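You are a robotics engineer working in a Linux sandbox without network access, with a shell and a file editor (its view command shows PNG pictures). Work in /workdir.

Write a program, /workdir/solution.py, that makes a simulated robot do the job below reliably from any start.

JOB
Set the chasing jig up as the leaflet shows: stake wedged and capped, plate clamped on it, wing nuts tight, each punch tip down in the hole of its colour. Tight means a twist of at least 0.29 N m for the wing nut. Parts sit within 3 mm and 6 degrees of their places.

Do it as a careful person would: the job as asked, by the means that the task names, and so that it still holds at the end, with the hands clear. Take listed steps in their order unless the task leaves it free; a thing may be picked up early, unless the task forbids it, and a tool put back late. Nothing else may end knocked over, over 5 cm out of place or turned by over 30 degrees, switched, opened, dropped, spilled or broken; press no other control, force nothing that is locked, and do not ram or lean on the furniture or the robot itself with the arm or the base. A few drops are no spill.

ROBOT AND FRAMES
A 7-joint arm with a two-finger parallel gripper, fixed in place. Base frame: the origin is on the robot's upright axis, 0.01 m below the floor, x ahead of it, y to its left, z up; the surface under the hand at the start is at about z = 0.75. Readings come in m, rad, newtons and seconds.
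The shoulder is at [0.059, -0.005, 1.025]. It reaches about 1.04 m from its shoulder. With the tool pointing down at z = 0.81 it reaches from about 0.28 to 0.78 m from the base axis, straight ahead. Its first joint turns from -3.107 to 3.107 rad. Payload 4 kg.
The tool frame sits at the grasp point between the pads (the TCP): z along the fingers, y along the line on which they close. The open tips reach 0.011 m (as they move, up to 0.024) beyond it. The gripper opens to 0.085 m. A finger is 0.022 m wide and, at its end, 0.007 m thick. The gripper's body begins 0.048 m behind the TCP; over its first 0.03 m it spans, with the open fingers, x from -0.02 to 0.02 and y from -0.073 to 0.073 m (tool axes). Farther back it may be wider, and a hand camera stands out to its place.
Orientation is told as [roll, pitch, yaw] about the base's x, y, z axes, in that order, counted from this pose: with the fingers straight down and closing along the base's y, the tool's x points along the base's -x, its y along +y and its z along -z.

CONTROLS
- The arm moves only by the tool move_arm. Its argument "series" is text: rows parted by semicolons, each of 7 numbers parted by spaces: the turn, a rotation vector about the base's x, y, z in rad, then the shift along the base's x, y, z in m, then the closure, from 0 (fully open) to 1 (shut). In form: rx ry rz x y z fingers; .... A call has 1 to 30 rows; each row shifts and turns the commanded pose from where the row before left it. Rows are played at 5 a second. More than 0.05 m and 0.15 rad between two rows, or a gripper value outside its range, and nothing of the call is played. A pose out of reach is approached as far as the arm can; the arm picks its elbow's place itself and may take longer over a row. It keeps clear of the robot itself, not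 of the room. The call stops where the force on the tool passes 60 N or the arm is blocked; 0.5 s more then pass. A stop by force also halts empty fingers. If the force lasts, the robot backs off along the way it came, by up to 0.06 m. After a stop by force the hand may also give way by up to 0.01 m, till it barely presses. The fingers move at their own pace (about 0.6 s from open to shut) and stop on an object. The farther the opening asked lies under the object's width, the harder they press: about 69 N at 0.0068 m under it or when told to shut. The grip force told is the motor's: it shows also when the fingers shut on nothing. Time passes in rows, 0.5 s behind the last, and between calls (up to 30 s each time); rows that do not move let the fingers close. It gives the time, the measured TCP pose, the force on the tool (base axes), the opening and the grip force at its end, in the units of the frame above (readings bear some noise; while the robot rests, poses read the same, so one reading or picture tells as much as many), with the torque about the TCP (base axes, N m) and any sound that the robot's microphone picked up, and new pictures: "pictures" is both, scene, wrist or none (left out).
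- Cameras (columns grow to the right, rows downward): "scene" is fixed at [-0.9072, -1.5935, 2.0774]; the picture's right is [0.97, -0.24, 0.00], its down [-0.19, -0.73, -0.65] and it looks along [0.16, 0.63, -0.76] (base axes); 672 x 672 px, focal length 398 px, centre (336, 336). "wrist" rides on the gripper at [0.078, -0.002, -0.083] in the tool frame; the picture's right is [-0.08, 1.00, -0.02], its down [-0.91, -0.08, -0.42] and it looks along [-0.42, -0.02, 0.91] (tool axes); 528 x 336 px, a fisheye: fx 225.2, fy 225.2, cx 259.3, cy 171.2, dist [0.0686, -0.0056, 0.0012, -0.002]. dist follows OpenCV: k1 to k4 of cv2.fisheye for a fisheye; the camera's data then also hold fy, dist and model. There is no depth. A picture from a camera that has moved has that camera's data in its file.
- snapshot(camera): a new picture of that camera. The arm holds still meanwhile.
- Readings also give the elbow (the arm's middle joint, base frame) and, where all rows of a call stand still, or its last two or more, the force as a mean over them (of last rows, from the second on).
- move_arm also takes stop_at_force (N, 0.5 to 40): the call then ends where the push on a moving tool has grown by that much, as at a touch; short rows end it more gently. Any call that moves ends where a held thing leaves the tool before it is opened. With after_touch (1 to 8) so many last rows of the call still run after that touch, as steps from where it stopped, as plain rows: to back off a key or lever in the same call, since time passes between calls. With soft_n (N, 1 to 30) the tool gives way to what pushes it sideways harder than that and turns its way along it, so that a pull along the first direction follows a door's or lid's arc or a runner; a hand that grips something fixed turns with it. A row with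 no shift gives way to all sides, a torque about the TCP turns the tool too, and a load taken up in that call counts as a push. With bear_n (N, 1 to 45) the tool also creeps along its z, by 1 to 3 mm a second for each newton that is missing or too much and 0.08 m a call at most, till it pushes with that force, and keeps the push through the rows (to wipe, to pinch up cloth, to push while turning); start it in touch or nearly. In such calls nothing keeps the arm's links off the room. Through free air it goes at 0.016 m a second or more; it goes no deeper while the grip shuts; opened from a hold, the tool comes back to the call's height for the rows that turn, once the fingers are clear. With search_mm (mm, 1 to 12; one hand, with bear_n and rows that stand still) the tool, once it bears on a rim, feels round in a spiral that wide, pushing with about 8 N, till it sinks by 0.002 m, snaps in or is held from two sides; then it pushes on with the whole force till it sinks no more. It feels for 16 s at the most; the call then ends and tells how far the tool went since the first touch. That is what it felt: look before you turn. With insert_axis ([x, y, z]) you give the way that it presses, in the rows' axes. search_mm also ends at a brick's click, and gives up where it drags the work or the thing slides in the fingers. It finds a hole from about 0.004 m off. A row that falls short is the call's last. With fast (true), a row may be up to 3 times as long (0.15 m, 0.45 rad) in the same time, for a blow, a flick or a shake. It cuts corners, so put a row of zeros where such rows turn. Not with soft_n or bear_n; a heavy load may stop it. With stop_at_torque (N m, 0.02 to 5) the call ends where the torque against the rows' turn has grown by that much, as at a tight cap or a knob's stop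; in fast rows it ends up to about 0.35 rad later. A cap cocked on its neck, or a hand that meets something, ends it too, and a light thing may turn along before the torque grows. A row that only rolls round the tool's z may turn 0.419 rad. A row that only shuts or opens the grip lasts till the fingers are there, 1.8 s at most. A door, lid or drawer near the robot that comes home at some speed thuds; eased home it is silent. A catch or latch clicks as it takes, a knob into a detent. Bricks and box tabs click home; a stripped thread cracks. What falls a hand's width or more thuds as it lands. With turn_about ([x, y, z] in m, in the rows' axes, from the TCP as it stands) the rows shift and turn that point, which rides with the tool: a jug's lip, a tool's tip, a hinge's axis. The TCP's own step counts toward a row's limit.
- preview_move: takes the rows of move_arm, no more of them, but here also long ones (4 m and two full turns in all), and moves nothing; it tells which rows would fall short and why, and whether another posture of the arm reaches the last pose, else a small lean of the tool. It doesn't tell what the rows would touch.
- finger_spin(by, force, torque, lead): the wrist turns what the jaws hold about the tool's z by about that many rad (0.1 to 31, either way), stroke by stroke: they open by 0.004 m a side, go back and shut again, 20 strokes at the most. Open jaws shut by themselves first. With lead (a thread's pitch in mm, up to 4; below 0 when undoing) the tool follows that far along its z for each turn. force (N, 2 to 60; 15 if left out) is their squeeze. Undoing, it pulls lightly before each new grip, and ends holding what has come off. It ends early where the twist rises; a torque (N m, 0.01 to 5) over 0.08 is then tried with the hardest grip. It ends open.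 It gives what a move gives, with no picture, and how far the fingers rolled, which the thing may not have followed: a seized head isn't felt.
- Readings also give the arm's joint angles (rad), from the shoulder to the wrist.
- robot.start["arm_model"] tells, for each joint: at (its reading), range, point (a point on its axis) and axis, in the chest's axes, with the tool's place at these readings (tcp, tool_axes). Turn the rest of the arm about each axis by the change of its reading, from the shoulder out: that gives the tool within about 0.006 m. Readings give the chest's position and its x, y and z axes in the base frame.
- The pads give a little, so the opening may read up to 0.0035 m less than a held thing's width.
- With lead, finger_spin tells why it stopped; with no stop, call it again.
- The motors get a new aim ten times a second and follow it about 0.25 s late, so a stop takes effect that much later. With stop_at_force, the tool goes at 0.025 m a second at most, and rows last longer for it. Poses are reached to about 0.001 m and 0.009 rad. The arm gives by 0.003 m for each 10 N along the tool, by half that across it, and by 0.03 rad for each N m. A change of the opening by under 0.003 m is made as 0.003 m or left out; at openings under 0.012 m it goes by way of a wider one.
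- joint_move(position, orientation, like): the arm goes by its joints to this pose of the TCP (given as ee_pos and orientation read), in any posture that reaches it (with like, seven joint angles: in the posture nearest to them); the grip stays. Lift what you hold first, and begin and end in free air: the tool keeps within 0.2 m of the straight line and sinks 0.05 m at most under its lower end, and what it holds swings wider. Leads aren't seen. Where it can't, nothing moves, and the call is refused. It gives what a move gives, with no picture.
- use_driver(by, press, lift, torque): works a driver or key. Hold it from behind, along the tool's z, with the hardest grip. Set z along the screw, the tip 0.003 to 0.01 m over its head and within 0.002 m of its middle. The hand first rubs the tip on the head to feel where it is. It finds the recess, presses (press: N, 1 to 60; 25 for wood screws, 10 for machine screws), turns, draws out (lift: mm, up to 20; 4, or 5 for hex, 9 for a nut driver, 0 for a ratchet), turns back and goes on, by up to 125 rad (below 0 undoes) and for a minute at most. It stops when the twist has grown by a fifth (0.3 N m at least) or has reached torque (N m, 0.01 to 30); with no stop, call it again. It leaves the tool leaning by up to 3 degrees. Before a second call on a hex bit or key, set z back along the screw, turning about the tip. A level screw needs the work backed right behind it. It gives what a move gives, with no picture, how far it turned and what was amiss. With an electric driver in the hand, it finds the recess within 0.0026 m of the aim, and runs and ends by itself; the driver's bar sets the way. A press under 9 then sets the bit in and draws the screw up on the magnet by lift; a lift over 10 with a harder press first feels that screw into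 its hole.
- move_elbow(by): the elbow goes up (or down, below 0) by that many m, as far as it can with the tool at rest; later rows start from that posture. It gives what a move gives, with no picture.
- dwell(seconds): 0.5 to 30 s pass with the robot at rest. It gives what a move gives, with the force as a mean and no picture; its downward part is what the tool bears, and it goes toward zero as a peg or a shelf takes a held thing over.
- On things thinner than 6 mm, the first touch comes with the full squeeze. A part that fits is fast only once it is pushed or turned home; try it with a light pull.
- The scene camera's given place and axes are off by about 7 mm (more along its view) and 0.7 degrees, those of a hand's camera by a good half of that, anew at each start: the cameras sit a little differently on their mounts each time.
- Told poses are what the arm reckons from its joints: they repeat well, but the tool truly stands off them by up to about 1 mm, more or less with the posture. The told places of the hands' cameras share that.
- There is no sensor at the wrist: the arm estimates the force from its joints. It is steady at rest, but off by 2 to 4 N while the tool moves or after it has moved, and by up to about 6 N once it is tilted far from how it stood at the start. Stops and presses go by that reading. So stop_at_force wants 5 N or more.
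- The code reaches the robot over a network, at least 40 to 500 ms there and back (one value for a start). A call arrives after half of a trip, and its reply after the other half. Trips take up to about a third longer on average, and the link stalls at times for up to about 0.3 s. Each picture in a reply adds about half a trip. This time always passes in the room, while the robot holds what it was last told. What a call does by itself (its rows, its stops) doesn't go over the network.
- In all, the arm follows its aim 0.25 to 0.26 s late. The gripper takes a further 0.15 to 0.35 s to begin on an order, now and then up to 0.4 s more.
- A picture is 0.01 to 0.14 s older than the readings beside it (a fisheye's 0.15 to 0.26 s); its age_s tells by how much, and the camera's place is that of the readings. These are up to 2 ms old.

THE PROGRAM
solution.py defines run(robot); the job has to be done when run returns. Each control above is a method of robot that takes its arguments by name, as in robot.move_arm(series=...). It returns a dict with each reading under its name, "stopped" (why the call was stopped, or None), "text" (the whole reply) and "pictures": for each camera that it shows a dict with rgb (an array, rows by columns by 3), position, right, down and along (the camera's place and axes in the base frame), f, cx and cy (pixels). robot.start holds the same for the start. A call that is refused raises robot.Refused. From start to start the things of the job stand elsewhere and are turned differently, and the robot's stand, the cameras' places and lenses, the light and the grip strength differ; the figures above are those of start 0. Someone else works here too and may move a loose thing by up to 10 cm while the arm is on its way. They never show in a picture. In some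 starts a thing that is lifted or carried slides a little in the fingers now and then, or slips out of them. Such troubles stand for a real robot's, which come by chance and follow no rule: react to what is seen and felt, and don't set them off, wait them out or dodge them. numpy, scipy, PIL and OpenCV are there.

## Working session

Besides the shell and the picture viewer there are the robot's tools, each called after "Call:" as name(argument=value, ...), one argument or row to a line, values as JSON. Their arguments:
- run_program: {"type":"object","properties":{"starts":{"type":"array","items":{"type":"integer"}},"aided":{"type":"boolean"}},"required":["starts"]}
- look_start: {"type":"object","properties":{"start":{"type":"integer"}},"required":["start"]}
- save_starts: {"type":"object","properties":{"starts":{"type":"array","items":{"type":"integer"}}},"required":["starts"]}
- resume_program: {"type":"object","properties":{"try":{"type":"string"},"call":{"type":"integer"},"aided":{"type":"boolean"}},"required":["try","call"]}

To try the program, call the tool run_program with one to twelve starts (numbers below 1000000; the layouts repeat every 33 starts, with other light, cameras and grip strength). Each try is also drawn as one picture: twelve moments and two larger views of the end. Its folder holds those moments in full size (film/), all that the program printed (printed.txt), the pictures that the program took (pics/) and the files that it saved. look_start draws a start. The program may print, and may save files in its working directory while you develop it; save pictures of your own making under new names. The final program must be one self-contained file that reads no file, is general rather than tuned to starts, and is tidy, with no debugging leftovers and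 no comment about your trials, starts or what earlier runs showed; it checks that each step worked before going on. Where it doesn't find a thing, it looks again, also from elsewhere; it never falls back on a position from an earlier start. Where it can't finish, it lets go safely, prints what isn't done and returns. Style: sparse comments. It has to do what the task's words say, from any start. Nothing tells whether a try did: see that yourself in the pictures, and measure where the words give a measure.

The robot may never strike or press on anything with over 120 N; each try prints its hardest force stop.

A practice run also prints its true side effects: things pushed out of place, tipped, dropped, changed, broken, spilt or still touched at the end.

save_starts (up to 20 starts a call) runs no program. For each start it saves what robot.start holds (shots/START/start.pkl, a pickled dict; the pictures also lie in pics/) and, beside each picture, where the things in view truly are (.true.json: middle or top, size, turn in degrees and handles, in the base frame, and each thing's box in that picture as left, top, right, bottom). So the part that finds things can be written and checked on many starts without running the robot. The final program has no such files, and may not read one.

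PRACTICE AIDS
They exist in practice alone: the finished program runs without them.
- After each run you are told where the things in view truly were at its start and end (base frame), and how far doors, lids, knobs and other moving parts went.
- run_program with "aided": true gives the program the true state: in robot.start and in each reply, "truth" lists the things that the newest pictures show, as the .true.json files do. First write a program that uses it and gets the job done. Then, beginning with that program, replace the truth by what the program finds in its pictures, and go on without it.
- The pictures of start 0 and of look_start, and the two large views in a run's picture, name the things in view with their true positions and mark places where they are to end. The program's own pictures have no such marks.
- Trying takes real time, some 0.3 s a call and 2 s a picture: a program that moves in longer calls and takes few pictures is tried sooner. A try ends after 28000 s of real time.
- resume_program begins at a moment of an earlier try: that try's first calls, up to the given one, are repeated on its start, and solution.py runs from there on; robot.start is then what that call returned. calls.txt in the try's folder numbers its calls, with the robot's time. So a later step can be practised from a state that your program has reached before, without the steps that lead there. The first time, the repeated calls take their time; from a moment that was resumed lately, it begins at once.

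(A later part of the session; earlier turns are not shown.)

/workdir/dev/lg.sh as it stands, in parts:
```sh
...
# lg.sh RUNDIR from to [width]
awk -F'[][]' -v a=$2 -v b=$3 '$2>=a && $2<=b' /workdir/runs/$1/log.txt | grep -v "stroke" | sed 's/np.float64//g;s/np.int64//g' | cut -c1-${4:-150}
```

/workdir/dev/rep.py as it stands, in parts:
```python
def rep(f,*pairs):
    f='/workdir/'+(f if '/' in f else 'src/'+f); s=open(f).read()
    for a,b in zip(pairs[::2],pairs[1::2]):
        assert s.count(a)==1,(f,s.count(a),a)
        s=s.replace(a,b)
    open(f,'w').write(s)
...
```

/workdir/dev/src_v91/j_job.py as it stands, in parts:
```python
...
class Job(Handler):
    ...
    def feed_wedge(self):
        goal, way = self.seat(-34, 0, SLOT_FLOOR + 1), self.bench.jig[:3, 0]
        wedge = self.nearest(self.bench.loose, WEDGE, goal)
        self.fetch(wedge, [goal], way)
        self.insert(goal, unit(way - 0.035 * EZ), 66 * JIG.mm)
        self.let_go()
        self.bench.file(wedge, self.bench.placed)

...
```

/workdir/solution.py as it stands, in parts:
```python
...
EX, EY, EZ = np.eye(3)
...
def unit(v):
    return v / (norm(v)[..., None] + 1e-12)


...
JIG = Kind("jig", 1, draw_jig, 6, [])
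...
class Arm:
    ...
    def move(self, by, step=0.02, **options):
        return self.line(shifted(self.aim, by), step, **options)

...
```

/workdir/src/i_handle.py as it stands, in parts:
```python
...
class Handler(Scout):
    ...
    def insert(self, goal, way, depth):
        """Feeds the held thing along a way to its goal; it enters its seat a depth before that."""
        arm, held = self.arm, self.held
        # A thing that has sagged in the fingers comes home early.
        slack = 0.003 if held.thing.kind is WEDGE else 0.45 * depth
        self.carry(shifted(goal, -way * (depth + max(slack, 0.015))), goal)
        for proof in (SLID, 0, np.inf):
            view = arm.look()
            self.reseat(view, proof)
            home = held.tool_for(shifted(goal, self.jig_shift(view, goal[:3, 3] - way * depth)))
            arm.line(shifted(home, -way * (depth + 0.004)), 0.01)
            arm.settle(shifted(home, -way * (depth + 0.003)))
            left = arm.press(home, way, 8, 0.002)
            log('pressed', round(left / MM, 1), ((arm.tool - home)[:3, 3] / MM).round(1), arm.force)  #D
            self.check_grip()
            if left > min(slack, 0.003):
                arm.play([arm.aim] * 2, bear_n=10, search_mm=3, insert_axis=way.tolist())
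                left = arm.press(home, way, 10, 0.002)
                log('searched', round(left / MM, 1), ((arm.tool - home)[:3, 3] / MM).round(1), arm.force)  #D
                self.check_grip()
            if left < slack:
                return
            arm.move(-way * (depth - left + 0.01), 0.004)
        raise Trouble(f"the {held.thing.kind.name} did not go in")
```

```bash
cd /workdir && grep -v propped runs/091_start3098/log.txt | grep -n -B22 -A12 "searched -15" | cut -c1-170; echo ......; grep -v propped runs/091_start3098/log.txt | grep -B14 -A8 "no punch" | sed 's/np.float64//g;s/np.int64//g' | cut -c1-260
```

```text
70-[187] sighted stake 0.04 0.87 rest 0/0 0 | err [-0.1  0.4 -1.4] yaw 10.4 tilt 0 
71-[187]   alike 
72-[187]   slant rest 0/0 | err [-0.5  0.7 -1.4] yaw -3.1 tilt 0 
73-[187] plan stake 0.09
74-[193] hover stake 1.1 [ 0.1  0.7 -0. ] | err [-0.4  1.4 -1.4] yaw -1.6 tilt 0 
75-[195] gripped stake 0.4 63.7 lean 0
76-[196] ref [-0.3 -0.2  0. ] | err [-0.7  1.4 -1.3] yaw -1.7 tilt 0 
77-[203] reseat stake 1.5 1.57 [-0.2 -0.1 -0.7] [ 0.  0. -0.] | err [-1.3 -0.  -0.2] yaw -1.7 tilt 0  gap 0.4
78-[203] jig shift [ 0.6  0.  -0. ] 0.83
79-[206] pressed 0.8 [ 0.1 -0.   0.8] [ 0.1 -2.2 -4.7]
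80-[209] confirm stake 0.74 [ 0.6 -0.2 -0. ] | err [-1.4  0.1 -1. ] yaw -1.4 tilt 0 
81-[209] ===== 3 feed the wedge t 524.4 cpu 169
82-[213] sighted wedge 0.04 1.26 rest 0/0 0 | err [-1.2 -0.4 -0.6] yaw 0.1 tilt 0 
83-[215]   alike [('rest 0/0', np.float64(1.23)), ('rest 90/90', np.float64(1.06)), ('rest 0/0', np.float64(0.95))]
84-[215]   slant rest 0/0 | err [-1.1 -0.4 -0.5] yaw 0.1 tilt 0 
85-[215] plan wedge 3.61
86-[220] hover wedge 1.23 [-0.  -0.2  0. ] | err [-1.2 -0.6 -0.5] yaw 0.1 tilt 0 
87-[223] gripped wedge 0.3 63.4 lean 20
88-[224] ref [ 0.1 -0.4 -0. ] | err [-1.1 -0.8 -0.4] yaw -0.2 tilt 0 
89-[233] reseat wedge 1.64 1.71 [ 0.1  0.1 -0.7] [-0.  -1.2 -0.1] | err [-0.3 -0.5  2.4] yaw -0.2 tilt 1  gap -0.0
90-[233] jig shift [-0.1  0.   0. ] 0.97
91-[237] pressed 65.4 [-43.6  48.6   3.3] [-0.4 -1.4 -0.1]
92:[238] searched -15.0 [  9.8 -11.4   0.7] [ 0.3 -1.9  0.2]
93-[240] ===== 4 drive the wedge t 595.1 cpu 171
94-[246] pushed wedge -1.7 [-2.5  1.4  1.6] lean 10
95-[250] confirm wedge 0.76 [ 0.4 -0.9  0. ] | err [-1.5  0.9 -0.7] yaw 0.6 tilt 1 
96-[250] ===== 5 cap the stake t 614.3 cpu 171
97-[255] TROUBLE the cap is not where it was
98-[258] sighted cap 0.16 1.36 rest 0/0 0 | err [-1.8 -1.  -1.1] yaw -12.1 tilt 0 
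99-[260] sighted cap 0.04 1.43 rest 0/0 0 | err [-1.3 -0.7 -1.1] yaw -10.9 tilt 0 
100-[264] sighted cap 0.04 1.42 rest 0/0 0 | err [-1.3 -0.5 -1.1] yaw -10.9 tilt 0 
101-[266] sighted cap 0.04 1.4 rest 0/0 0 | err [-1.2 -0.5 -1.1] yaw -15.6 tilt 0 
102-[270] sighted cap 0.04 1.41 rest 0/0 0 | err [-1.2 -0.4 -1.1] yaw -10.1 tilt 0 
103-[270] plan cap 1.76
104-[274] hover cap 1.36 [ 0.7  0.2 -0. ] | err [-0.5 -0.3 -1.1] yaw -10.1 tilt 0 
......
[835] confirm punch 0.22 [-0.3 -0.9  0. ] | err [ 0.1  1.8 -1.3] yaw 14.6 tilt 0 red
[839] confirm punch 0.99 [0.1 0.4 0. ] | err [ 0.1  1.8 -1.3] yaw 14.6 tilt 0 red
[839] ===== 18 rack punch 2 t 1721.0 cpu 208
[841] punch 0.95 [0. 0. 0. 0.] rest 0/0 1 | err [-1.  -1.  -0.2] yaw -26.9 tilt 0 yel
[841] plan punch 0.46
[846] hover punch 0.7 [0.3 0.9 0. ] | err [-0.7 -0.  -0.2] yaw -26.2 tilt 0 yel
[848] gripped punch 0.4 63.4 lean 0
[856] reseat punch 1.21 1.59 [-0.7  0.7  0.2] [-0.1 -1.8 -0. ] | err [-0.8  0.1  0.2] yaw -27.3 tilt 0 yel gap 0.4
[856]    SLID | err [-1.5  0.9  0.3] yaw -27.2 tilt 0 yel
[856] jig shift [-0.2 -0.1  0. ] 0.87
[859] pressed 1.2 [-0.6 -0.2  1.2] [2.1 0.4 7.9]
[862] confirm punch 1.06 [ 0.3 -0.7 -0. ] | err [-1.   1.9 -1.3] yaw -28.4 tilt 0 yel
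[862] ===== 19 rack punch 3 t 1761.6 cpu 209
[880] stock [('keeper', (1.19)), ('punch stand', (1.18)), ('punch', None), ('punch', (3)), ('punch', (2)), ('punch', None)]
[880] TROUBLE no punch was found
[882] punch 0.99 [0. 0. 0. 0.] rest 0/0 1 | err [-1.1 -0.6 -0.2] yaw -44.5 tilt 0 gre
[882] plan punch 0.39
[887] hover punch 0.62 [0.1 1.3 0. ] | err [-1.   0.7 -0.2] yaw -44.5 tilt 0 gre
[890] gripped punch 0.1 63.1 lean 0
[898] reseat punch 1.23 1.11 [ -2.1   2.3 -12.2] [ 0.4 -5.1  0. ] | err [-0.9 -1.3 -0.1] yaw -44.1 tilt 0 gre gap 0.1
[898] jig shift [ 0.3 -0.2 -0. ] 0.83
[901] pressed 0.7 [ 0.2 -0.9  0.7] [ 1.1 -0.4  6.9]
[904] confirm punch 0.59 [0.4 0.3 0. ] | err [-1.   0.1 -1.3] yaw -43.4 tilt 0 gre
```

```bash
cd /workdir && cat src/e_arm.py | sed -n '/^class Arm/,$p'
```

```text
class Arm:
    """The robot's controls, worked with absolute poses. `aim` follows the commanded pose."""

    def __init__(self, robot):
        self.robot, self.closure, self.optics = robot, 0.0, Optics()
        self.note(robot.start)
        self.aim = self.tool

    def note(self, reply):
        self.reply = reply
        self.tool = pose(reply["ee_pos"], Rotation.from_euler("xyz", reply["orientation"]).as_matrix() @ TOOL_DOWN)
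        self.gap, self.torque, self.joints = reply["finger_gap"], reply["torque"][2], np.array(reply["joint angles"])
        self.force = np.array(reply["ft_force"])  #D
        return reply

    def play(self, poses, turn=0.148, **options):
        """Moves through the poses; False where it was stopped or fell short."""
        poses = [T for A, B in zip([self.aim] + poses, poses) for T in between(A, B, 0.049, turn)]
        for i in range(0, len(poses), 30):
            part = poses[i:i + 30]
            reply = self.note(self.robot.move_arm(series=series(self.aim, part, self.closure), **options))
            if reply["stopped"] or "out of reach" in reply["text"]:
                self.aim = self.tool
                return False
            self.aim = self.tool if "bear_n" in options else part[-1]
        return True

    def line(self, T, step=0.045, **options):
        if overreach(self.aim) and T[2, 3] > self.aim[2, 3]:
            step = min(step, 0.006)
        return np.allclose(self.aim, T, atol=1e-5) or self.play(between(self.aim, T, step), **options)

    def move(self, by, step=0.02, **options):
        return self.line(shifted(self.aim, by), step, **options)

    def twist(self, angle, rise=0.0, **options):
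        """Rolls the downward tool about its own axis, anticlockwise as seen from above."""
        parts = np.linspace(0, 1, int(abs(angle) / 0.4) + 2)[1:]
        return self.play([self.aim @ flat(-EZ * rise * t, -angle * t) for t in parts], 0.41, **options)

    def settle(self, T):
        """In free air: a fine move from the measured pose, in the whole steps that the arm can make."""
        shift = np.round((T - self.tool)[:3, 3] / MM) * MM
        turn = np.round(rotvec(T[:3, :3] @ self.tool[:3, :3].T) / (0.5 * DEG)) * 0.5 * DEG
        self.aim = self.tool
        if shift.any() or turn.any():
            self.line(shifted(turned(self.tool, turn, self.tool[:3, 3]), shift), 0.01)

    def press(self, goal, way, force, past=0.004, step=0.003):
        """Advances along a way until a little past the goal or until it is held up; gives what is left to go."""
        left = (goal - self.tool)[:3, 3] @ way
        for _ in range(4):
            free = self.move(way * max(0, (goal - self.aim)[:3, 3] @ way + past), step, stop_at_force=force)
            before, left = left, (goal - self.tool)[:3, 3] @ way
            if free or left < 0.001 or before - left < 0.001:
                break
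        return left

    def joint_move(self, T, joints):
        """Gives the reply, or None where the move is refused."""
        angles = Rotation.from_matrix(T[:3, :3] @ TOOL_DOWN).as_euler("xyz")
        with contextlib.suppress(self.robot.Refused):
            self.note(self.robot.joint_move(position=T[:3, 3].tolist(), orientation=angles.tolist(), like=joints.tolist()))
            self.aim = self.tool if self.reply["stopped"] else T
            return self.reply

    def swing(self, joints, T=None):
        """Goes by the joints to a posture, or to the pose T in nearly that posture; at close quarters it feels its way."""
        stops = np.linspace(self.joints, joints, int(abs(joints - self.joints)[:4].max() / 0.9) + 2)
        for a, b in zip(stops, stops[1:]):
            goal = T if T is not None and np.allclose(b, joints) else tool_at(b)
            rows = [*map(tool_at, np.linspace(a, b, 31)[1:-1]), goal]
            while rows and not self.joint_move(goal, b):
                log('REFUSED', len(rows), a.round(2), b.round(2))  #D
                if not self.play(rows[:10], stop_at_force=15):
                    return False
                del rows[:10]
            if self.reply["stopped"]:
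                return False
        return True

    def jaws(self, gap):
        closure = float(np.clip(1 - gap / OPEN, 0, 1))
        if closure != self.closure:
            self.closure = closure
            self.play([self.aim])

    def view(self):
        return View(self.reply["pictures"]["wrist"], self.tool, self.gap, self.optics)

    def look(self):
        self.play([self.aim], pictures="wrist")
        return self.view()
```

```bash
cd /workdir && cat > /tmp/e.py <<'E'
exec(open('/workdir/dev/rep.py').read())
rep('i_handle.py',
"""            if left < slack:
                return
""","""            if left < slack:
                return left
""",
"""it enters its seat a depth before that.""","""it enters its seat a depth before that. Gives what is left.""")
rep('j_job.py',
"""        self.insert(goal, unit(way - 0.035 * EZ), 66 * JIG.mm)
""","""        overshoot = -self.insert(goal, unit(way - 0.035 * EZ), 66 * JIG.mm)
        if overshoot > 0.008:
            self.arm.move(-way * overshoot, 0.004)
""")
E
python3 /tmp/e.py; cat dev/final.sh; dev/final.sh; grep -c "#D" solution.py; grep -n -E "log\(|truth|pickle|open\(" solution.py | head; wc -l solution.py; awk 'length>135' solution.py | wc -l; python3 -m pyflakes solution.py 2>&1 | head; cp solution.py dev/final_095.py; cp -r src dev/src_v95
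```

```text
#!/bin/bash
# builds the clean solution.py
cd /workdir; cat src/[a-y]_*.py | grep -v '#D$' > solution.py; python3 -m py_compile solution.py; wc -l solution.py
2054 solution.py
0
369:    logs = np.log(np.asarray(rgb, np.float32) + 4)
375:    image = cv2.GaussianBlur(np.dstack([np.log(rgb[..., 1] + 4), 2 * chroma(rgb)]), (0, 0), 0.7)
470:        tint, light = norm(chroma(rgb) - self.optics.green), np.log(rgb[..., 1] + 4)
599:    light = np.log(cv2.GaussianBlur(sample(view.rgb, uv).max(axis=2), (0, 0), 1.2) + 10)
2054 solution.py
0
python3.13: No module named pyflakes
```

Call:
run_program(
  starts=[3107,3108,3109,3110,3111,3112,3113,3114,3115,3116,3117,3118],
)

```text
start 3107: the program ran to its end; ended at 1625 s after 848 calls; force stops 0; side effects: none; picture: runs/095_start3107/film.png
truly, at the start (base frame, m): round steel stake middle [0.671, 0.032, 0.787], turned -174.0 degrees; pale wedge middle [0.545, 0.389, 0.758], turned 12.0 degrees; leather cap middle [0.474, 0.321, 0.757], turned 59.0 degrees; fish scale plate middle [0.685, 0.311, 0.757], turned 123.0 degrees; clamp dog middle [0.352, -0.507, 0.752], turned -13.0 degrees; clamp dog middle [0.239, -0.485, 0.752], turned -17.0 degrees; clamp dog middle [0.554, -0.373, 0.752], turned 75.0 degrees; red banded punch middle [0.423, -0.325, 0.803], turned 160.0 degrees; yellow banded punch middle [0.416, -0.37, 0.803], turned -105.0 degrees; green banded punch middle [0.409, -0.414, 0.803], turned 89.0 degrees; blue banded punch middle [0.431, -0.281, 0.803], turned 100.0 degrees; wing nut middle [0.179, -0.401, 0.756], turned 170.0 degrees; wing nut middle [0.35, -0.246, 0.756], turned -91.0 degrees; wing nut middle [0.312, -0.317, 0.756], turned 52.0 degrees; stake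 keeper middle [0.569, 0.13, 0.768], turned -78.0 degrees; leaflet middle [0.795, -0.135, 0.89], turned -105.0 degrees
truly, at the end (base frame, m): fish scale plate middle [0.447, -0.041, 0.875], turned 136.0 degrees; clamp dog middle [0.421, 0.054, 0.89], turned 106.0 degrees; clamp dog middle [0.378, -0.111, 0.89], turned -134.0 degrees; clamp dog middle [0.542, -0.066, 0.89], turned -14.0 degrees; red banded punch middle [0.355, -0.19, 0.822], turned 174.0 degrees; yellow banded punch middle [0.401, -0.2, 0.822], turned -71.0 degrees; green banded punch middle [0.446, -0.212, 0.822], turned 95.0 degrees; blue banded punch middle [0.492, -0.225, 0.822], turned 114.0 degrees; wing nut middle [0.377, -0.113, 0.906], turned -47.0 degrees; wing nut middle [0.544, -0.066, 0.906], turned -24.0 degrees; wing nut middle [0.42, 0.055, 0.906], turned 167.0 degrees; stake keeper middle [0.569, 0.13, 0.768], turned -78.0 degrees; punch stand middle [0.42, -0.348, 0.774], turned -99.0 degrees
Wing nut tightened with 0.71 N m.
Wing nut tightened with 0.96 N m.
Wing nut tightened with 0.89 N m.
The chasing jig is set up.

start 3108: the program ran to its end; ended at 1738 s after 861 calls; force stops 0; side effects: none; picture: runs/095_start3108/film.png
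truly, at the start (base frame, m): round steel stake middle [0.58, 0.653, 0.774], turned -74.0 degrees; pale wedge middle [0.252, 0.717, 0.747], turned 116.0 degrees; leather cap middle [0.655, 0.295, 0.746], turned 89.0 degrees; fish scale plate middle [0.337, 0.498, 0.746], turned 169.0 degrees; clamp dog middle [0.524, 0.048, 0.742], turned 55.0 degrees; clamp dog middle [0.426, 0.006, 0.742], turned -93.0 degrees; clamp dog middle [0.631, -0.127, 0.742], turned 88.0 degrees; red banded punch middle [0.685, 0.01, 0.79], turned -101.0 degrees; yellow banded punch middle [0.69, 0.052, 0.79], turned -55.0 degrees; green banded punch middle [0.695, 0.094, 0.79], turned 66.0 degrees; blue banded punch middle [0.7, 0.135, 0.79], turned 91.0 degrees; wing nut middle [0.302, 0.187, 0.745], turned -73.0 degrees; wing nut middle [0.584, 0.082, 0.745], turned 5.0 degrees; wing nut middle [0.511, -0.173, 0.745], turned 62.0 degrees
truly, at the end (base frame, m): pale wedge middle [0.448, 0.26, 0.79], turned -79.0 degrees; fish scale plate middle [0.467, 0.263, 0.857], turned 151.0 degrees; clamp dog middle [0.556, 0.282, 0.871], turned 12.0 degrees; clamp dog middle [0.405, 0.332, 0.871], turned 132.0 degrees; clamp dog middle [0.437, 0.176, 0.871], turned -109.0 degrees; red banded punch middle [0.448, 0.102, 0.807], turned -93.0 degrees; yellow banded punch middle [0.49, 0.11, 0.807], turned -43.0 degrees; green banded punch middle [0.534, 0.118, 0.807], turned 74.0 degrees; blue banded punch middle [0.576, 0.127, 0.807], turned 88.0 degrees; wing nut middle [0.404, 0.333, 0.885], turned 175.0 degrees; wing nut middle [0.557, 0.282, 0.885], turned -3.0 degrees; wing nut middle [0.436, 0.175, 0.885], turned 166.0 degrees; stake keeper middle [0.597, 0.51, 0.756], turned -71.0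 degrees; punch stand middle [0.693, 0.073, 0.762], turned -97.0 degrees
Wing nut tightened with 0.69 N m.
Wing nut tightened with 0.78 N m.
Wing nut tightened with 0.89 N m.
The chasing jig is set up.

start 3109: the program ran to its end; ended at 2270 s after 1092 calls; force stops 0; side effects: none; picture: runs/095_start3109/film.png
truly, at the start (base frame, m): round steel stake middle [0.347, 0.692, 0.774], turned -51.0 degrees; pale wedge middle [0.054, 0.598, 0.745], turned 134.0 degrees; leather cap middle [0.147, 0.696, 0.744], turned -23.0 degrees; fish scale plate middle [0.196, 0.46, 0.744], turned -21.0 degrees; clamp dog middle [0.225, 0.251, 0.739], turned 96.0 degrees; clamp dog middle [0.5, 0.057, 0.739], turned 14.0 degrees; clamp dog middle [0.546, -0.191, 0.739], turned -116.0 degrees; red banded punch middle [0.663, 0.033, 0.792], turned -158.0 degrees; yellow banded punch middle [0.691, -0.004, 0.792], turned 76.0 degrees; green banded punch middle [0.608, 0.106, 0.792], turned 170.0 degrees; blue banded punch middle [0.635, 0.07, 0.792], turned 178.0 degrees; wing nut middle [0.388, -0.001, 0.742], turned 148.0 degrees; wing nut middle [0.338, 0.093, 0.742], turned 141.0 degrees; wing nut middle [0.681, -0.076, 0.742], turned 32.0 degrees; punch stand middle [0.649, 0.051, 0.761], turned -53.0 degrees
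truly, at the end (base frame, m): pale wedge middle [0.35, 0.287, 0.793], turned -55.0 degrees; fish scale plate middle [0.366, 0.299, 0.865], turned -64.0 degrees; clamp dog middle [0.448, 0.358, 0.881], turned 36.0 degrees; clamp dog middle [0.275, 0.341, 0.881], turned 155.0 degrees; clamp dog middle [0.376, 0.197, 0.881], turned -85.0 degrees; red banded punch middle [0.421, 0.127, 0.811], turned -139.0 degrees; yellow banded punch middle [0.46, 0.156, 0.811], turned 96.0 degrees; green banded punch middle [0.5, 0.183, 0.811], turned -154.0 degrees; blue banded punch middle [0.539, 0.211, 0.811], turned -163.0 degrees; wing nut middle [0.273, 0.341, 0.897], turned -136.0 degrees; wing nut middle [0.45, 0.358, 0.897], turned 30.0 degrees; wing nut middle [0.376, 0.196, 0.897], turned -155.0 degrees; stake keeper middle [0.313, 0.582, 0.755], turned -52.0 degrees; leaflet middle [0.628, 0.46, 0.868], turned -45.0 degrees
Wing nut tightened with 0.92 N m.
Wing nut tightened with 0.71 N m.
Wing nut tightened with 0.70 N m.
The chasing jig is set up.

start 3110: the program ran to its end; ended at 1597 s after 757 calls; force stops 0; side effects: none; picture: runs/095_start3110/film.png
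truly, at the start (base frame, m): round steel stake middle [0.283, 0.226, 0.772], turned -94.0 degrees; pale wedge middle [0.509, 0.592, 0.744], turned -3.0 degrees; leather cap middle [0.583, 0.648, 0.743], turned 75.0 degrees; fish scale plate middle [0.344, 0.503, 0.743], turned 35.0 degrees; clamp dog middle [0.556, -0.327, 0.738], turned -169.0 degrees; clamp dog middle [0.666, -0.019, 0.738], turned -145.0 degrees; clamp dog middle [0.331, -0.012, 0.738], turned 78.0 degrees; red banded punch middle [0.476, -0.172, 0.789], turned 156.0 degrees; yellow banded punch middle [0.479, -0.127, 0.789], turned -130.0 degrees; green banded punch middle [0.483, -0.083, 0.789], turned 173.0 degrees; blue banded punch middle [0.472, -0.216, 0.789], turned -48.0 degrees; wing nut middle [0.575, -0.133, 0.741], turned 96.0 degrees; wing nut middle [0.454, -0.3, 0.741], turned 170.0 degrees; wing nut middle [0.589, -0.189, 0.741], turned -21.0 degrees; punch stand middle [0.478, -0.149, 0.76], turned -95.0 degrees
truly, at the end (base frame, m): pale wedge middle [0.42, 0.186, 0.79], turned -87.0 degrees; fish scale plate middle [0.439, 0.188, 0.86], turned -7.0 degrees; clamp dog middle [0.396, 0.099, 0.875], turned -117.0 degrees; clamp dog middle [0.537, 0.193, 0.875], turned 4.0 degrees; clamp dog middle [0.386, 0.269, 0.875], turned 124.0 degrees; red banded punch middle [0.396, 0.019, 0.807], turned 178.0 degrees; yellow banded punch middle [0.444, 0.022, 0.807], turned -79.0 degrees; green banded punch middle [0.489, 0.024, 0.807], turned -170.0 degrees; blue banded punch middle [0.535, 0.028, 0.807], turned -14.0 degrees; wing nut middle [0.538, 0.193, 0.891], turned -104.0 degrees; wing nut middle [0.395, 0.098, 0.891], turned 68.0 degrees; wing nut middle [0.385, 0.269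, 0.891], turned -96.0 degrees; punch stand middle [0.478, -0.149, 0.76], turned -95.0 degrees; stake keeper middle [0.578, 0.436, 0.754], turned -72.0 degrees; leaflet middle [0.763, 0.276, 0.869], turned -89.0 degrees
Wing nut tightened with 0.78 N m.
Wing nut tightened with 0.75 N m.
Wing nut tightened with 0.72 N m.
The chasing jig is set up.

start 3111: the program ran to its end; ended at 1637 s after 795 calls; force stops 0; side effects: none; picture: runs/095_start3111/film.png
truly, at the start (base frame, m): round steel stake middle [0.62, 0.314, 0.772], turned 112.0 degrees; pale wedge middle [0.511, 0.427, 0.743], turned -56.0 degrees; leather cap middle [0.296, 0.514, 0.741], turned 21.0 degrees; fish scale plate middle [0.349, 0.26, 0.741], turned -21.0 degrees; clamp dog middle [0.429, -0.216, 0.737], turned -124.0 degrees; clamp dog middle [0.365, -0.352, 0.737], turned 18.0 degrees; clamp dog middle [0.369, -0.47, 0.737], turned 122.0 degrees; red banded punch middle [0.596, -0.361, 0.789], turned -151.0 degrees; yellow banded punch middle [0.565, -0.275, 0.789], turned -173.0 degrees; green banded punch middle [0.581, -0.318, 0.789], turned 56.0 degrees; blue banded punch middle [0.55, -0.231, 0.789], turned -48.0 degrees; wing nut middle [0.457, -0.342, 0.74], turned 29.0 degrees; wing nut middle [0.309, -0.325, 0.74], turned 7.0 degrees; wing nut middle [0.626, -0.036, 0.74], turned -120.0 degrees; leaflet middle [0.791, 0.046, 0.87], turned -80.0 degrees; stake keeper middle [0.564, 0.234, 0.753], turned -43.0 degrees
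truly, at the end (base frame, m): pale wedge middle [0.413, 0.021, 0.79], turned -86.0 degrees; fish scale plate middle [0.432, 0.022, 0.863], turned -47.0 degrees; clamp dog middle [0.534, 0.029, 0.878], turned 3.0 degrees; clamp dog middle [0.377, 0.107, 0.878], turned 124.0 degrees; clamp dog middle [0.389, -0.068, 0.878], turned -116.0 degrees; red banded punch middle [0.391, -0.151, 0.808], turned -129.0 degrees; yellow banded punch middle [0.438, -0.149, 0.808], turned -163.0 degrees; green banded punch middle [0.486, -0.146, 0.808], turned 62.0 degrees; blue banded punch middle [0.534, -0.142, 0.808], turned -45.0 degrees; wing nut middle [0.535, 0.029, 0.894], turned 156.0 degrees; wing nut middle [0.376, 0.107, 0.894], turned 9.0 degrees; wing nut middle [0.388, -0.07, 0.894], turned 158.0 degrees; stake keeper middle [0.564, 0.234, 0.753], turned -43.0 degrees; leaflet middle [0.791, 0.046, 0.87], turned -80.0 degrees
Wing nut tightened with 0.80 N m.
Wing nut tightened with 0.76 N m.
Wing nut tightened with 0.65 N m.
The chasing jig is set up.

start 3112: the program ran to its end; ended at 1529 s after 524 calls; force stops 0; side effects: none; picture: runs/095_start3112/film.png
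truly, at the start (base frame, m): round steel stake middle [0.271, 0.698, 0.787], turned -107.0 degrees; pale wedge middle [-0.105, 0.763, 0.76], turned -56.0 degrees; fish scale plate middle [0.012, 0.581, 0.759], turned 127.0 degrees; clamp dog middle [0.547, 0.433, 0.755], turned 65.0 degrees; clamp dog middle [0.418, 0.211, 0.755], turned -133.0 degrees; clamp dog middle [0.5, 0.095, 0.755], turned 57.0 degrees; red banded punch middle [0.468, 0.371, 0.803], turned -23.0 degrees; yellow banded punch middle [0.504, 0.348, 0.803], turned -2.0 degrees; green banded punch middle [0.54, 0.326, 0.803], turned -133.0 degrees; blue banded punch middle [0.577, 0.303, 0.803], turned 179.0 degrees; wing nut middle [0.402, 0.321, 0.758], turned 73.0 degrees; wing nut middle [0.322, 0.297, 0.758], turned 38.0 degrees; wing nut middle [0.237, 0.297, 0.758], turned 27.0 degrees; punch stand middle [0.522, 0.337, 0.775], turned -32.0 degrees
truly, at the end (base frame, m): round steel stake middle [0.243, 0.493, 0.819], turned -46.0 degrees; pale wedge middle [-0.194, 0.865, 0.756], turned -42.0 degrees; leather cap middle [0.052, 0.798, 0.759], turned 67.0 degrees; fish scale plate middle [0.012, 0.581, 0.759], turned 127.0 degrees; clamp dog middle [0.418, 0.211, 0.755], turned -133.0 degrees; clamp dog middle [0.5, 0.095, 0.755], turned 57.0 degrees; red banded punch middle [0.468, 0.371, 0.803], turned -23.0 degrees; yellow banded punch middle [0.504, 0.348, 0.803], turned -2.0 degrees; green banded punch middle [0.54, 0.326, 0.803], turned -133.0 degrees; blue banded punch middle [0.577, 0.303, 0.803], turned 179.0 degrees; stake keeper middle [0.137, 0.681, 0.789], turned 3.0 degrees
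Stopped because the wedge can't be taken where it lies. Not done: feed the wedge, drive the wedge, cap the stake, lay the plate, centre the plate, set dog 1, set dog 2, set dog 3, start wing nut 1, tighten wing nut 1, start wing nut 2, tighten wing nut 2, start wing nut 3, tighten wing nut 3, rack punch 1, rack punch 2, rack punch 3, rack punch 4, check the clamped plate.

start 3113: the program ran to its end; ended at 1869 s after 825 calls; force stops 0; side effects: none; picture: runs/095_start3113/film.png
truly, at the start (base frame, m): round steel stake middle [0.424, 0.573, 0.784], turned 105.0 degrees; pale wedge middle [0.28, 0.529, 0.756], turned -61.0 degrees; leather cap middle [0.174, 0.572, 0.754], turned 23.0 degrees; fish scale plate middle [0.281, 0.399, 0.755], turned -49.0 degrees; clamp dog middle [0.469, -0.127, 0.75], turned 68.0 degrees; clamp dog middle [0.374, -0.088, 0.75], turned 9.0 degrees; clamp dog middle [0.328, -0.271, 0.75], turned -63.0 degrees; red banded punch middle [0.598, -0.149, 0.801], turned -173.0 degrees; yellow banded punch middle [0.608, -0.193, 0.801], turned -83.0 degrees; green banded punch middle [0.619, -0.236, 0.801], turned -144.0 degrees; blue banded punch middle [0.587, -0.105, 0.801], turned -74.0 degrees; wing nut middle [0.271, -0.044, 0.753], turned 97.0 degrees; wing nut middle [0.531, -0.039, 0.753], turned 156.0 degrees; wing nut middle [0.442, -0.273, 0.753], turned -112.0 degrees
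truly, at the end (base frame, m): pale wedge middle [0.382, 0.159, 0.802], turned -77.0 degrees; fish scale plate middle [0.401, 0.162, 0.874], turned -82.0 degrees; clamp dog middle [0.334, 0.236, 0.889], turned 133.0 degrees; clamp dog middle [0.498, 0.185, 0.889], turned 13.0 degrees; clamp dog middle [0.372, 0.068, 0.889], turned -107.0 degrees; red banded punch middle [0.386, -0.012, 0.82], turned -165.0 degrees; yellow banded punch middle [0.432, -0.003, 0.82], turned -37.0 degrees; green banded punch middle [0.478, 0.009, 0.82], turned -116.0 degrees; blue banded punch middle [0.523, 0.019, 0.82], turned -64.0 degrees; wing nut middle [0.333, 0.236, 0.905], turned -72.0 degrees; wing nut middle [0.499, 0.185, 0.905], turned 67.0 degrees; wing nut middle [0.371, 0.067, 0.905], turned 75.0 degrees; stake keeper middle [0.484, 0.409, 0.766], turned -28.0 degrees
Wing nut tightened with 0.95 N m.
Wing nut tightened with 0.73 N m.
Wing nut tightened with 0.75 N m.
The chasing jig is set up.

start 3114: the program ran to its end; ended at 1561 s after 835 calls; force stops 0; side effects: none; picture: runs/095_start3114/film.png
truly, at the start (base frame, m): round steel stake middle [0.438, 0.387, 0.771], turned -153.0 degrees; pale wedge middle [0.303, 0.708, 0.744], turned -20.0 degrees; leather cap middle [0.257, 0.609, 0.743], turned -67.0 degrees; fish scale plate middle [0.325, 0.496, 0.743], turned 10.0 degrees; clamp dog middle [0.609, 0.17, 0.739], turned -129.0 degrees; clamp dog middle [0.37, -0.267, 0.739], turned 12.0 degrees; clamp dog middle [0.658, 0.024, 0.739], turned -99.0 degrees; red banded punch middle [0.536, -0.046, 0.787], turned -143.0 degrees; yellow banded punch middle [0.548, -0.005, 0.787], turned -16.0 degrees; green banded punch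 middle [0.525, -0.086, 0.787], turned 34.0 degrees; blue banded punch middle [0.513, -0.127, 0.787], turned 136.0 degrees; wing nut middle [0.313, 0.028, 0.742], turned -43.0 degrees; wing nut middle [0.265, 0.092, 0.742], turned 34.0 degrees; wing nut middle [0.342, -0.079, 0.742], turned -165.0 degrees; punch stand middle [0.531, -0.066, 0.759], turned -106.0 degrees
truly, at the end (base frame, m): pale wedge middle [0.38, 0.213, 0.788], turned -79.0 degrees; fish scale plate middle [0.397, 0.217, 0.855], turned -9.0 degrees; clamp dog middle [0.489, 0.233, 0.869], turned 11.0 degrees; clamp dog middle [0.367, 0.128, 0.869], turned -109.0 degrees; clamp dog middle [0.337, 0.286, 0.869], turned 130.0 degrees; red banded punch middle [0.378, 0.053, 0.804], turned -133.0 degrees; yellow banded punch middle [0.421, 0.061, 0.804], turned -5.0 degrees; green banded punch middle [0.463, 0.07, 0.804], turned 58.0 degrees; blue banded punch middle [0.507, 0.078, 0.804], turned 175.0 degrees; wing nut middle [0.366, 0.128, 0.884], turned 131.0 degrees; wing nut middle [0.49, 0.234, 0.884], turned 139.0 degrees; wing nut middle [0.336, 0.288, 0.884], turned 154.0 degrees; stake keeper middle [0.505, 0.445, 0.754], turned -76.0 degrees; punch stand middle [0.531, -0.066, 0.759], turned -106.0 degrees
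Wing nut tightened with 0.70 N m.
Wing nut tightened with 0.80 N m.
Wing nut tightened with 0.89 N m.
The chasing jig is set up.

start 3115: the program ran to its end; ended at 1849 s after 871 calls; force stops 0; side effects: none; picture: runs/095_start3115/film.png
truly, at the start (base frame, m): round steel stake middle [0.686, 0.021, 0.777], turned 32.0 degrees; pale wedge middle [0.395, 0.183, 0.747], turned 106.0 degrees; leather cap middle [0.42, 0.387, 0.746], turned -169.0 degrees; fish scale plate middle [0.607, 0.407, 0.746], turned 173.0 degrees; clamp dog middle [0.427, -0.541, 0.741], turned 108.0 degrees; clamp dog middle [0.431, -0.23, 0.741], turned -100.0 degrees; clamp dog middle [0.572, -0.464, 0.741], turned -19.0 degrees; red banded punch middle [0.637, -0.373, 0.795], turned 17.0 degrees; yellow banded punch middle [0.601, -0.236, 0.795], turned -92.0 degrees; green banded punch middle [0.613, -0.282, 0.795], turned 59.0 degrees; blue banded punch middle [0.625, -0.327, 0.795], turned 113.0 degrees; wing nut middle [0.689, -0.113, 0.745], turned 46.0 degrees; wing nut middle [0.358, -0.18, 0.745], turned -23.0 degrees
truly, at the end (base frame, m): pale wedge middle [0.493, 0.008, 0.795], turned -89.0 degrees; fish scale plate middle [0.513, 0.007, 0.87], turned 100.0 degrees; clamp dog middle [0.463, -0.084, 0.886], turned -119.0 degrees; clamp dog middle [0.616, 0.01, 0.886], turned 1.0 degrees; clamp dog middle [0.46, 0.096, 0.886], turned 121.0 degrees; red banded punch middle [0.462, -0.169, 0.814], turned 32.0 degrees; yellow banded punch middle [0.511, -0.167, 0.814], turned -75.0 degrees; green banded punch middle [0.561, -0.165, 0.814], turned 109.0 degrees; blue banded punch middle [0.609, -0.164, 0.814], turned 128.0 degrees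; wing nut middle [0.463, -0.084, 0.902], turned 144.0 degrees; wing nut middle [0.618, 0.01, 0.902], turned 156.0 degrees; wing nut middle [0.458, 0.097, 0.902], turned -4.0 degrees; stake keeper middle [0.581, 0.201, 0.757], turned -89.0 degrees; punch stand middle [0.619, -0.305, 0.764], turned -75.0 degrees
Wing nut tightened with 0.96 N m.
Wing nut tightened with 0.66 N m.
Wing nut tightened with 0.77 N m.
The chasing jig is set up.

start 3116: the program ran to its end; ended at 1600 s after 788 calls; force stops 0; side effects: none; picture: runs/095_start3116/film.png
truly, at the start (base frame, m): round steel stake middle [0.613, 0.199, 0.772], turned -104.0 degrees; pale wedge middle [0.62, 0.361, 0.743], turned -63.0 degrees; leather cap middle [0.61, -0.104, 0.742], turned 100.0 degrees; fish scale plate middle [0.4, 0.18, 0.742], turned -24.0 degrees; clamp dog middle [0.186, -0.512, 0.738], turned 11.0 degrees; clamp dog middle [0.512, -0.438, 0.738], turned -5.0 degrees; clamp dog middle [0.382, -0.574, 0.738], turned 148.0 degrees; red banded punch middle [0.358, -0.461, 0.789], turned 111.0 degrees; yellow banded punch middle [0.365, -0.416, 0.789], turned -10.0 degrees; green banded punch middle [0.372, -0.372, 0.789], turned -92.0 degrees; blue banded punch middle [0.379, -0.327, 0.789], turned 54.0 degrees; wing nut middle [0.256, -0.31, 0.741], turned 152.0 degrees; wing nut middle [0.309, -0.537, 0.741], turned -35.0 degrees; wing nut middle [0.264, -0.579, 0.741], turned 83.0 degrees; punch stand middle [0.369, -0.394, 0.759], turned -99.0 degrees
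truly, at the end (base frame, m): pale wedge middle [0.415, -0.085, 0.789], turned -101.0 degrees; fish scale plate middle [0.434, -0.089, 0.861], turned -64.0 degrees; clamp dog middle [0.4, 0.005, 0.876], turned 110.0 degrees; clamp dog middle [0.532, -0.106, 0.876], turned -11.0 degrees; clamp dog middle [0.37, -0.164, 0.876], turned -129.0 degrees; red banded punch middle [0.351, -0.243, 0.807], turned 133.0 degrees; yellow banded punch middle [0.397, -0.251, 0.807], turned 27.0 degrees; green banded punch middle [0.445, -0.26, 0.807], turned -42.0 degrees; blue banded punch middle [0.49, -0.268, 0.807], turned 8.0 degrees; wing nut middle [0.532, -0.106, 0.892], turned 69.0 degrees; wing nut middle [0.4, 0.006, 0.892], turned 54.0 degrees; wing nut middle [0.369, -0.165, 0.892], turned -132.0 degrees; stake keeper middle [0.542, 0.093, 0.773], turned -121.0 degrees; leaflet middle [0.795, -0.113, 0.873], turned -99.0 degrees
Wing nut tightened with 0.77 N m.
Wing nut tightened with 1.06 N m.
Wing nut tightened with 0.68 N m.
The chasing jig is set up.

start 3117: the program ran to its end; ended at 1790 s after 808 calls; force stops 0; side effects: none; picture: runs/095_start3117/film.png
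truly, at the start (base frame, m): round steel stake middle [0.446, 0.617, 0.778], turned 43.0 degrees; pale wedge middle [0.194, 0.688, 0.751], turned 57.0 degrees; leather cap middle [0.531, 0.463, 0.75], turned 155.0 degrees; fish scale plate middle [0.22, 0.455, 0.75], turned 114.0 degrees; clamp dog middle [0.299, 0.198, 0.746], turned 177.0 degrees; clamp dog middle [0.44, -0.053, 0.746], turned -59.0 degrees; clamp dog middle [0.523, 0.113, 0.746], turned -61.0 degrees; red banded punch middle [0.617, 0.162, 0.793], turned 6.0 degrees; yellow banded punch middle [0.685, 0.115, 0.793], turned -173.0 degrees; green banded punch middle [0.719, 0.092, 0.793], turned -19.0 degrees; blue banded punch middle [0.651, 0.138, 0.793], turned -33.0 degrees; wing nut middle [0.578, -0.173, 0.749], turned 76.0 degrees; wing nut middle [0.748, -0.006, 0.749], turned 53.0 degrees; wing nut middle [0.629, -0.011, 0.749], turned 144.0 degrees; punch stand middle [0.668, 0.127, 0.766], turned -34.0 degrees
truly, at the end (base frame, m): fish scale plate middle [0.405, 0.319, 0.859], turned 100.0 degrees; clamp dog middle [0.48, 0.37, 0.873], turned 33.0 degrees; clamp dog middle [0.408, 0.23, 0.873], turned -88.0 degrees; clamp dog middle [0.323, 0.362, 0.873], turned 151.0 degrees; red banded punch middle [0.445, 0.165, 0.81], turned 5.0 degrees; yellow banded punch middle [0.482, 0.189, 0.81], turned -140.0 degrees; green banded punch middle [0.518, 0.212, 0.81], turned -3.0 degrees; blue banded punch middle [0.555, 0.235, 0.81], turned -16.0 degrees; wing nut middle [0.408, 0.228, 0.888], turned -75.0 degrees; wing nut middle [0.322, 0.362, 0.888], turned 125.0 degrees; wing nut middle [0.481, 0.37, 0.888], turned -65.0 degrees; stake keeper middle [0.356, 0.59, 0.76], turned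 -92.0 degrees
Wing nut tightened with 0.76 N m.
Wing nut tightened with 0.68 N m.
Wing nut tightened with 0.81 N m.
The chasing jig is set up.

start 3118: the program ran to its end; ended at 1830 s after 836 calls; force stops 0; side effects: none; picture: runs/095_start3118/film.png
truly, at the start (base frame, m): round steel stake middle [0.062, 0.733, 0.788], turned -62.0 degrees; pale wedge middle [0.399, 0.723, 0.758], turned -140.0 degrees; leather cap middle [0.276, 0.728, 0.757], turned 174.0 degrees; fish scale plate middle [0.164, 0.541, 0.757], turned -51.0 degrees; clamp dog middle [0.456, 0.107, 0.753], turned 80.0 degrees; clamp dog middle [0.302, 0.184, 0.753], turned 102.0 degrees; clamp dog middle [0.267, 0.276, 0.753], turned 133.0 degrees; red banded punch middle [0.622, -0.022, 0.806], turned 4.0 degrees; yellow banded punch middle [0.564, 0.105, 0.806], turned -122.0 degrees; green banded punch middle [0.584, 0.063, 0.806], turned -118.0 degrees; blue banded punch middle [0.603, 0.02, 0.806], turned 31.0 degrees; wing nut middle [0.754, 0.035, 0.756], turned -136.0 degrees; wing nut middle [0.349, 0.148, 0.756], turned 163.0 degrees; wing nut middle [0.525, 0.176, 0.756], turned -179.0 degrees; punch stand middle [0.593, 0.042, 0.775], turned -66.0 degrees
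truly, at the end (base frame, m): pale wedge middle [0.385, 0.356, 0.806], turned -58.0 degrees; fish scale plate middle [0.401, 0.366, 0.88], turned -95.0 degrees; clamp dog middle [0.406, 0.264, 0.896], turned -88.0 degrees; clamp dog middle [0.311, 0.414, 0.896], turned 154.0 degrees; clamp dog middle [0.487, 0.422, 0.896], turned 33.0 degrees; red banded punch middle [0.447, 0.191, 0.825], turned 26.0 degrees; yellow banded punch middle [0.489, 0.218, 0.825], turned -77.0 degrees; green banded punch middle [0.53, 0.243, 0.825], turned -74.0 degrees; blue banded punch middle [0.571, 0.27, 0.825], turned 56.0 degrees; wing nut middle [0.406, 0.263, 0.912], turned 74.0 degrees; wing nut middle [0.309, 0.415, 0.912], turned -93.0 degrees; wing nut middle [0.489, 0.423, 0.912], turned -92.0 degrees; stake keeper middle [0.354, 0.615, 0.769], turned -36.0 degrees
Wing nut tightened with 0.74 N m.
Wing nut tightened with 0.70 N m.
Wing nut tightened with 0.72 N m.
The chasing jig is set up.
```

```bash
cd /workdir; cmp solution.py dev/final_095.py && echo same; cat dev/pp.py; ls runs/095_start3112/pics | grep -c png; ls runs/095_start3112/pics | head -5; python3 dev/pp.py runs/095_start3112 4 0.75 9-32 || python3 dev/pp.py 095_start3112 4 0.75 9-32
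```

```text
same
# usage: pp.py RUNDIR cols zoom n1 n2 ... (or a-b) : sheet of a try's own pictures
import sys,glob,cv2,numpy as np,re
d='/workdir/runs/'+sys.argv[1]; cols=int(sys.argv[2]); z=float(sys.argv[3])
have=sorted(int(re.findall(r'(\d+)_wrist',f)[0]) for f in glob.glob(d+'/pics/*_wrist.png')); N=[]
for a in sys.argv[4:]:
    if '-' in a: lo,hi=map(int,a.split('-')); N+=[n for n in have if lo<=n<=hi]
    else: N.append(int(a))
I=[]
for n in N:
    im=cv2.resize(cv2.imread(d+'/pics/%03d_wrist.png'%n),None,fx=z,fy=z,interpolation=cv2.INTER_AREA if z<1 else cv2.INTER_CUBIC)
    cv2.putText(im,str(n),(3,16),0,.55,(0,255,255),2); I.append(im)
while len(I)%cols: I.append(0*I[0])
cv2.imwrite('/workdir/pics/m.png',np.vstack([np.hstack(I[i:i+cols]) for i in range(0,len(I),cols)]))
164
000_scene.json
000_scene.png
000_wrist.json
000_wrist.png
003_wrist.jsonTraceback (most recent call last):
  File "/workdir/dev/pp.py", line 13, in <module>
    cv2.imwrite('/workdir/pics/m.png',np.vstack([np.hstack(I[i:i+cols]) for i in range(0,len(I),cols)]))
                                      ~~~~~~~~~^^^^^^^^^^^^^^^^^^^^^^^^^^^^^^^^^^^^^^^^^^^^^^^^^^^^^^^^
    return _nx.concatenate(arrs, 0, dtype=dtype, casting=casting)
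           ~~~~~~~~~~~~~~~^^^^^^^^^^^^^^^^^^^^^^^^^^^^^^^^^^^^^^^
ValueError: need at least one array to concatenate
```

View /workdir/pics/m.png

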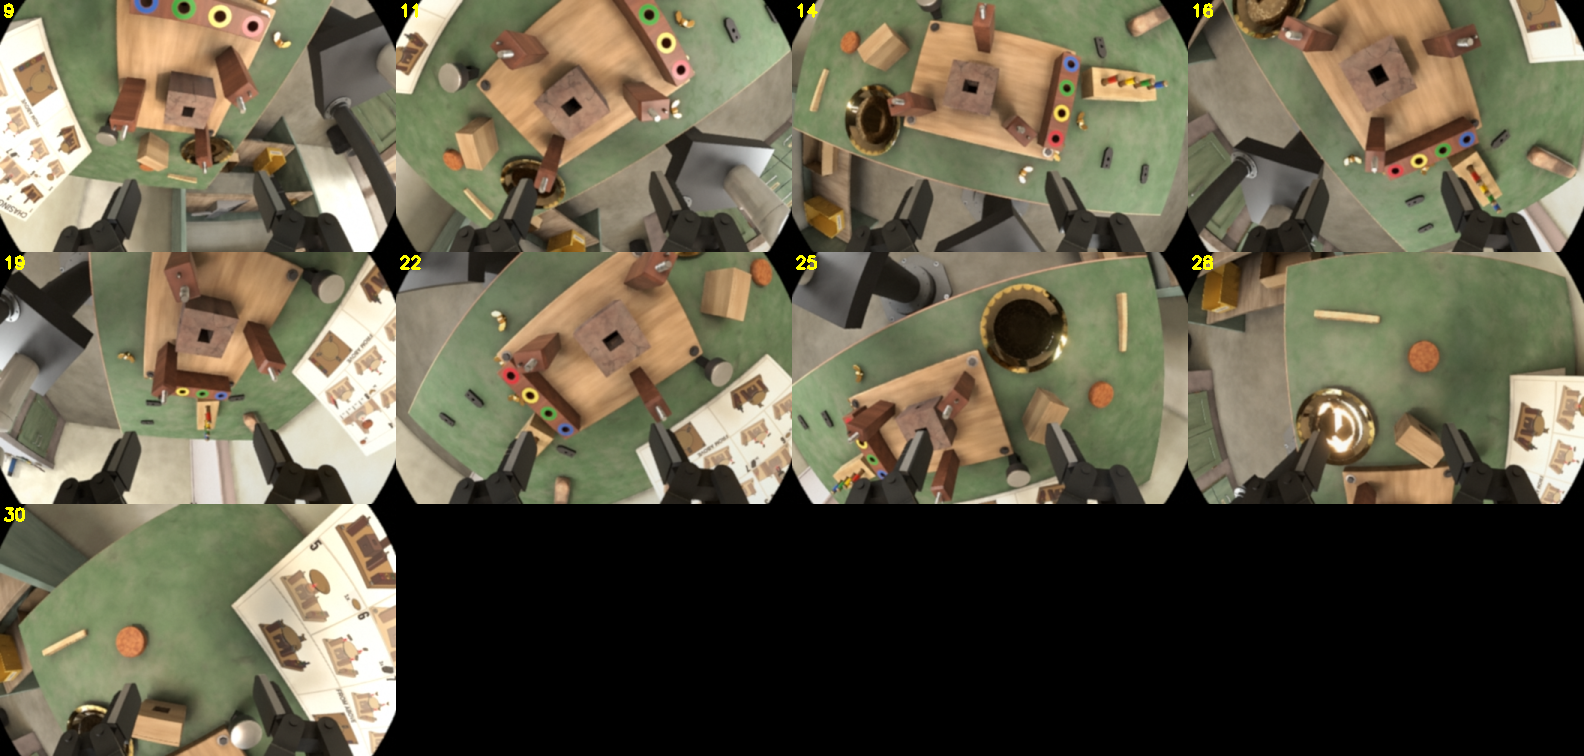

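```bash
cd /workdir && python3 dev/pp.py 095_start3116 4 0.75 3-22 && cp pics/m.png pics/m2.png; python3 dev/pp.py 095_start3112 4 0.75 68-150; ls runs/095_start3112/pics/*wrist.png | sed 's/.*\///;s/_.*//' | tr '\n' ' '; sed -n 72,112p runs/095_start3112/calls.txt | tr '\n' ';'
```

```text
000 003 006 009 011 014 016 019 022 025 028 030 033 035 038 042 044 048 051 053 060 063 073 079 083 087 090 098 101 103 106 108 110 113 115 117 119 133 135 138 140 142 144 146 148 151 163 165 167 169 172 174 176 178 180 194 196 198 200 202 205 207 209 211 225 228 230 234 239 241 243 245 247 249 252 255 257 261 263 267 272 285 287 289 293 298 300 302 306 311 324 326 328 332 336 339 341 345 349 362 364 366 370 373 376 378 382 387 399 401 403 408 412 414 416 420 425 428 430 434 438 441 444 446 448 450 452 454 456 460 462 466 470 483 485 487 491 495 497 500 504 508 511 513 516 519 532 534 536 540 544 546 548 553 557 559 561 565 569 571 573 577 579 72 196.3 s move_arm;73 197.5 s move_arm;74 198.7 s move_arm;75 206.3 s joint_move;76 207.1 s move_arm;77 209.1 s move_arm;78 210.6 s joint_move;79 211.4 s move_arm;80 216.9 s joint_move;81 217.7 s move_arm;82 221.2 s joint_move;83 222.0 s move_arm;84 223.1 s joint_move;85 223.9 s move_arm;86 225.0 s joint_move;87 225.8 s move_arm;88 229.8 s joint_move;89 230.7 s move_arm;90 234.2 s joint_move;91 235.0 s move_arm;92 236.1 s joint_move;93 236.9 s move_arm;94 238.0 s joint_move;95 238.8 s move_arm;96 243.5 s move_arm;97 245.6 s move_arm;98 256.8 s joint_move;99 257.6 s move_arm;100 260.4 s move_arm;101 267.0 s move_arm;102 268.8 s move_arm;103 269.9 s move_arm;104 271.5 s move_arm;105 280.8 s joint_move;106 281.6 s move_arm;107 284.7 s joint_move;108 285.6 s move_arm;109 289.1 s joint_move;110 289.9 s move_arm;111 291.0 s joint_move;112 291.8 s move_arm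;
```

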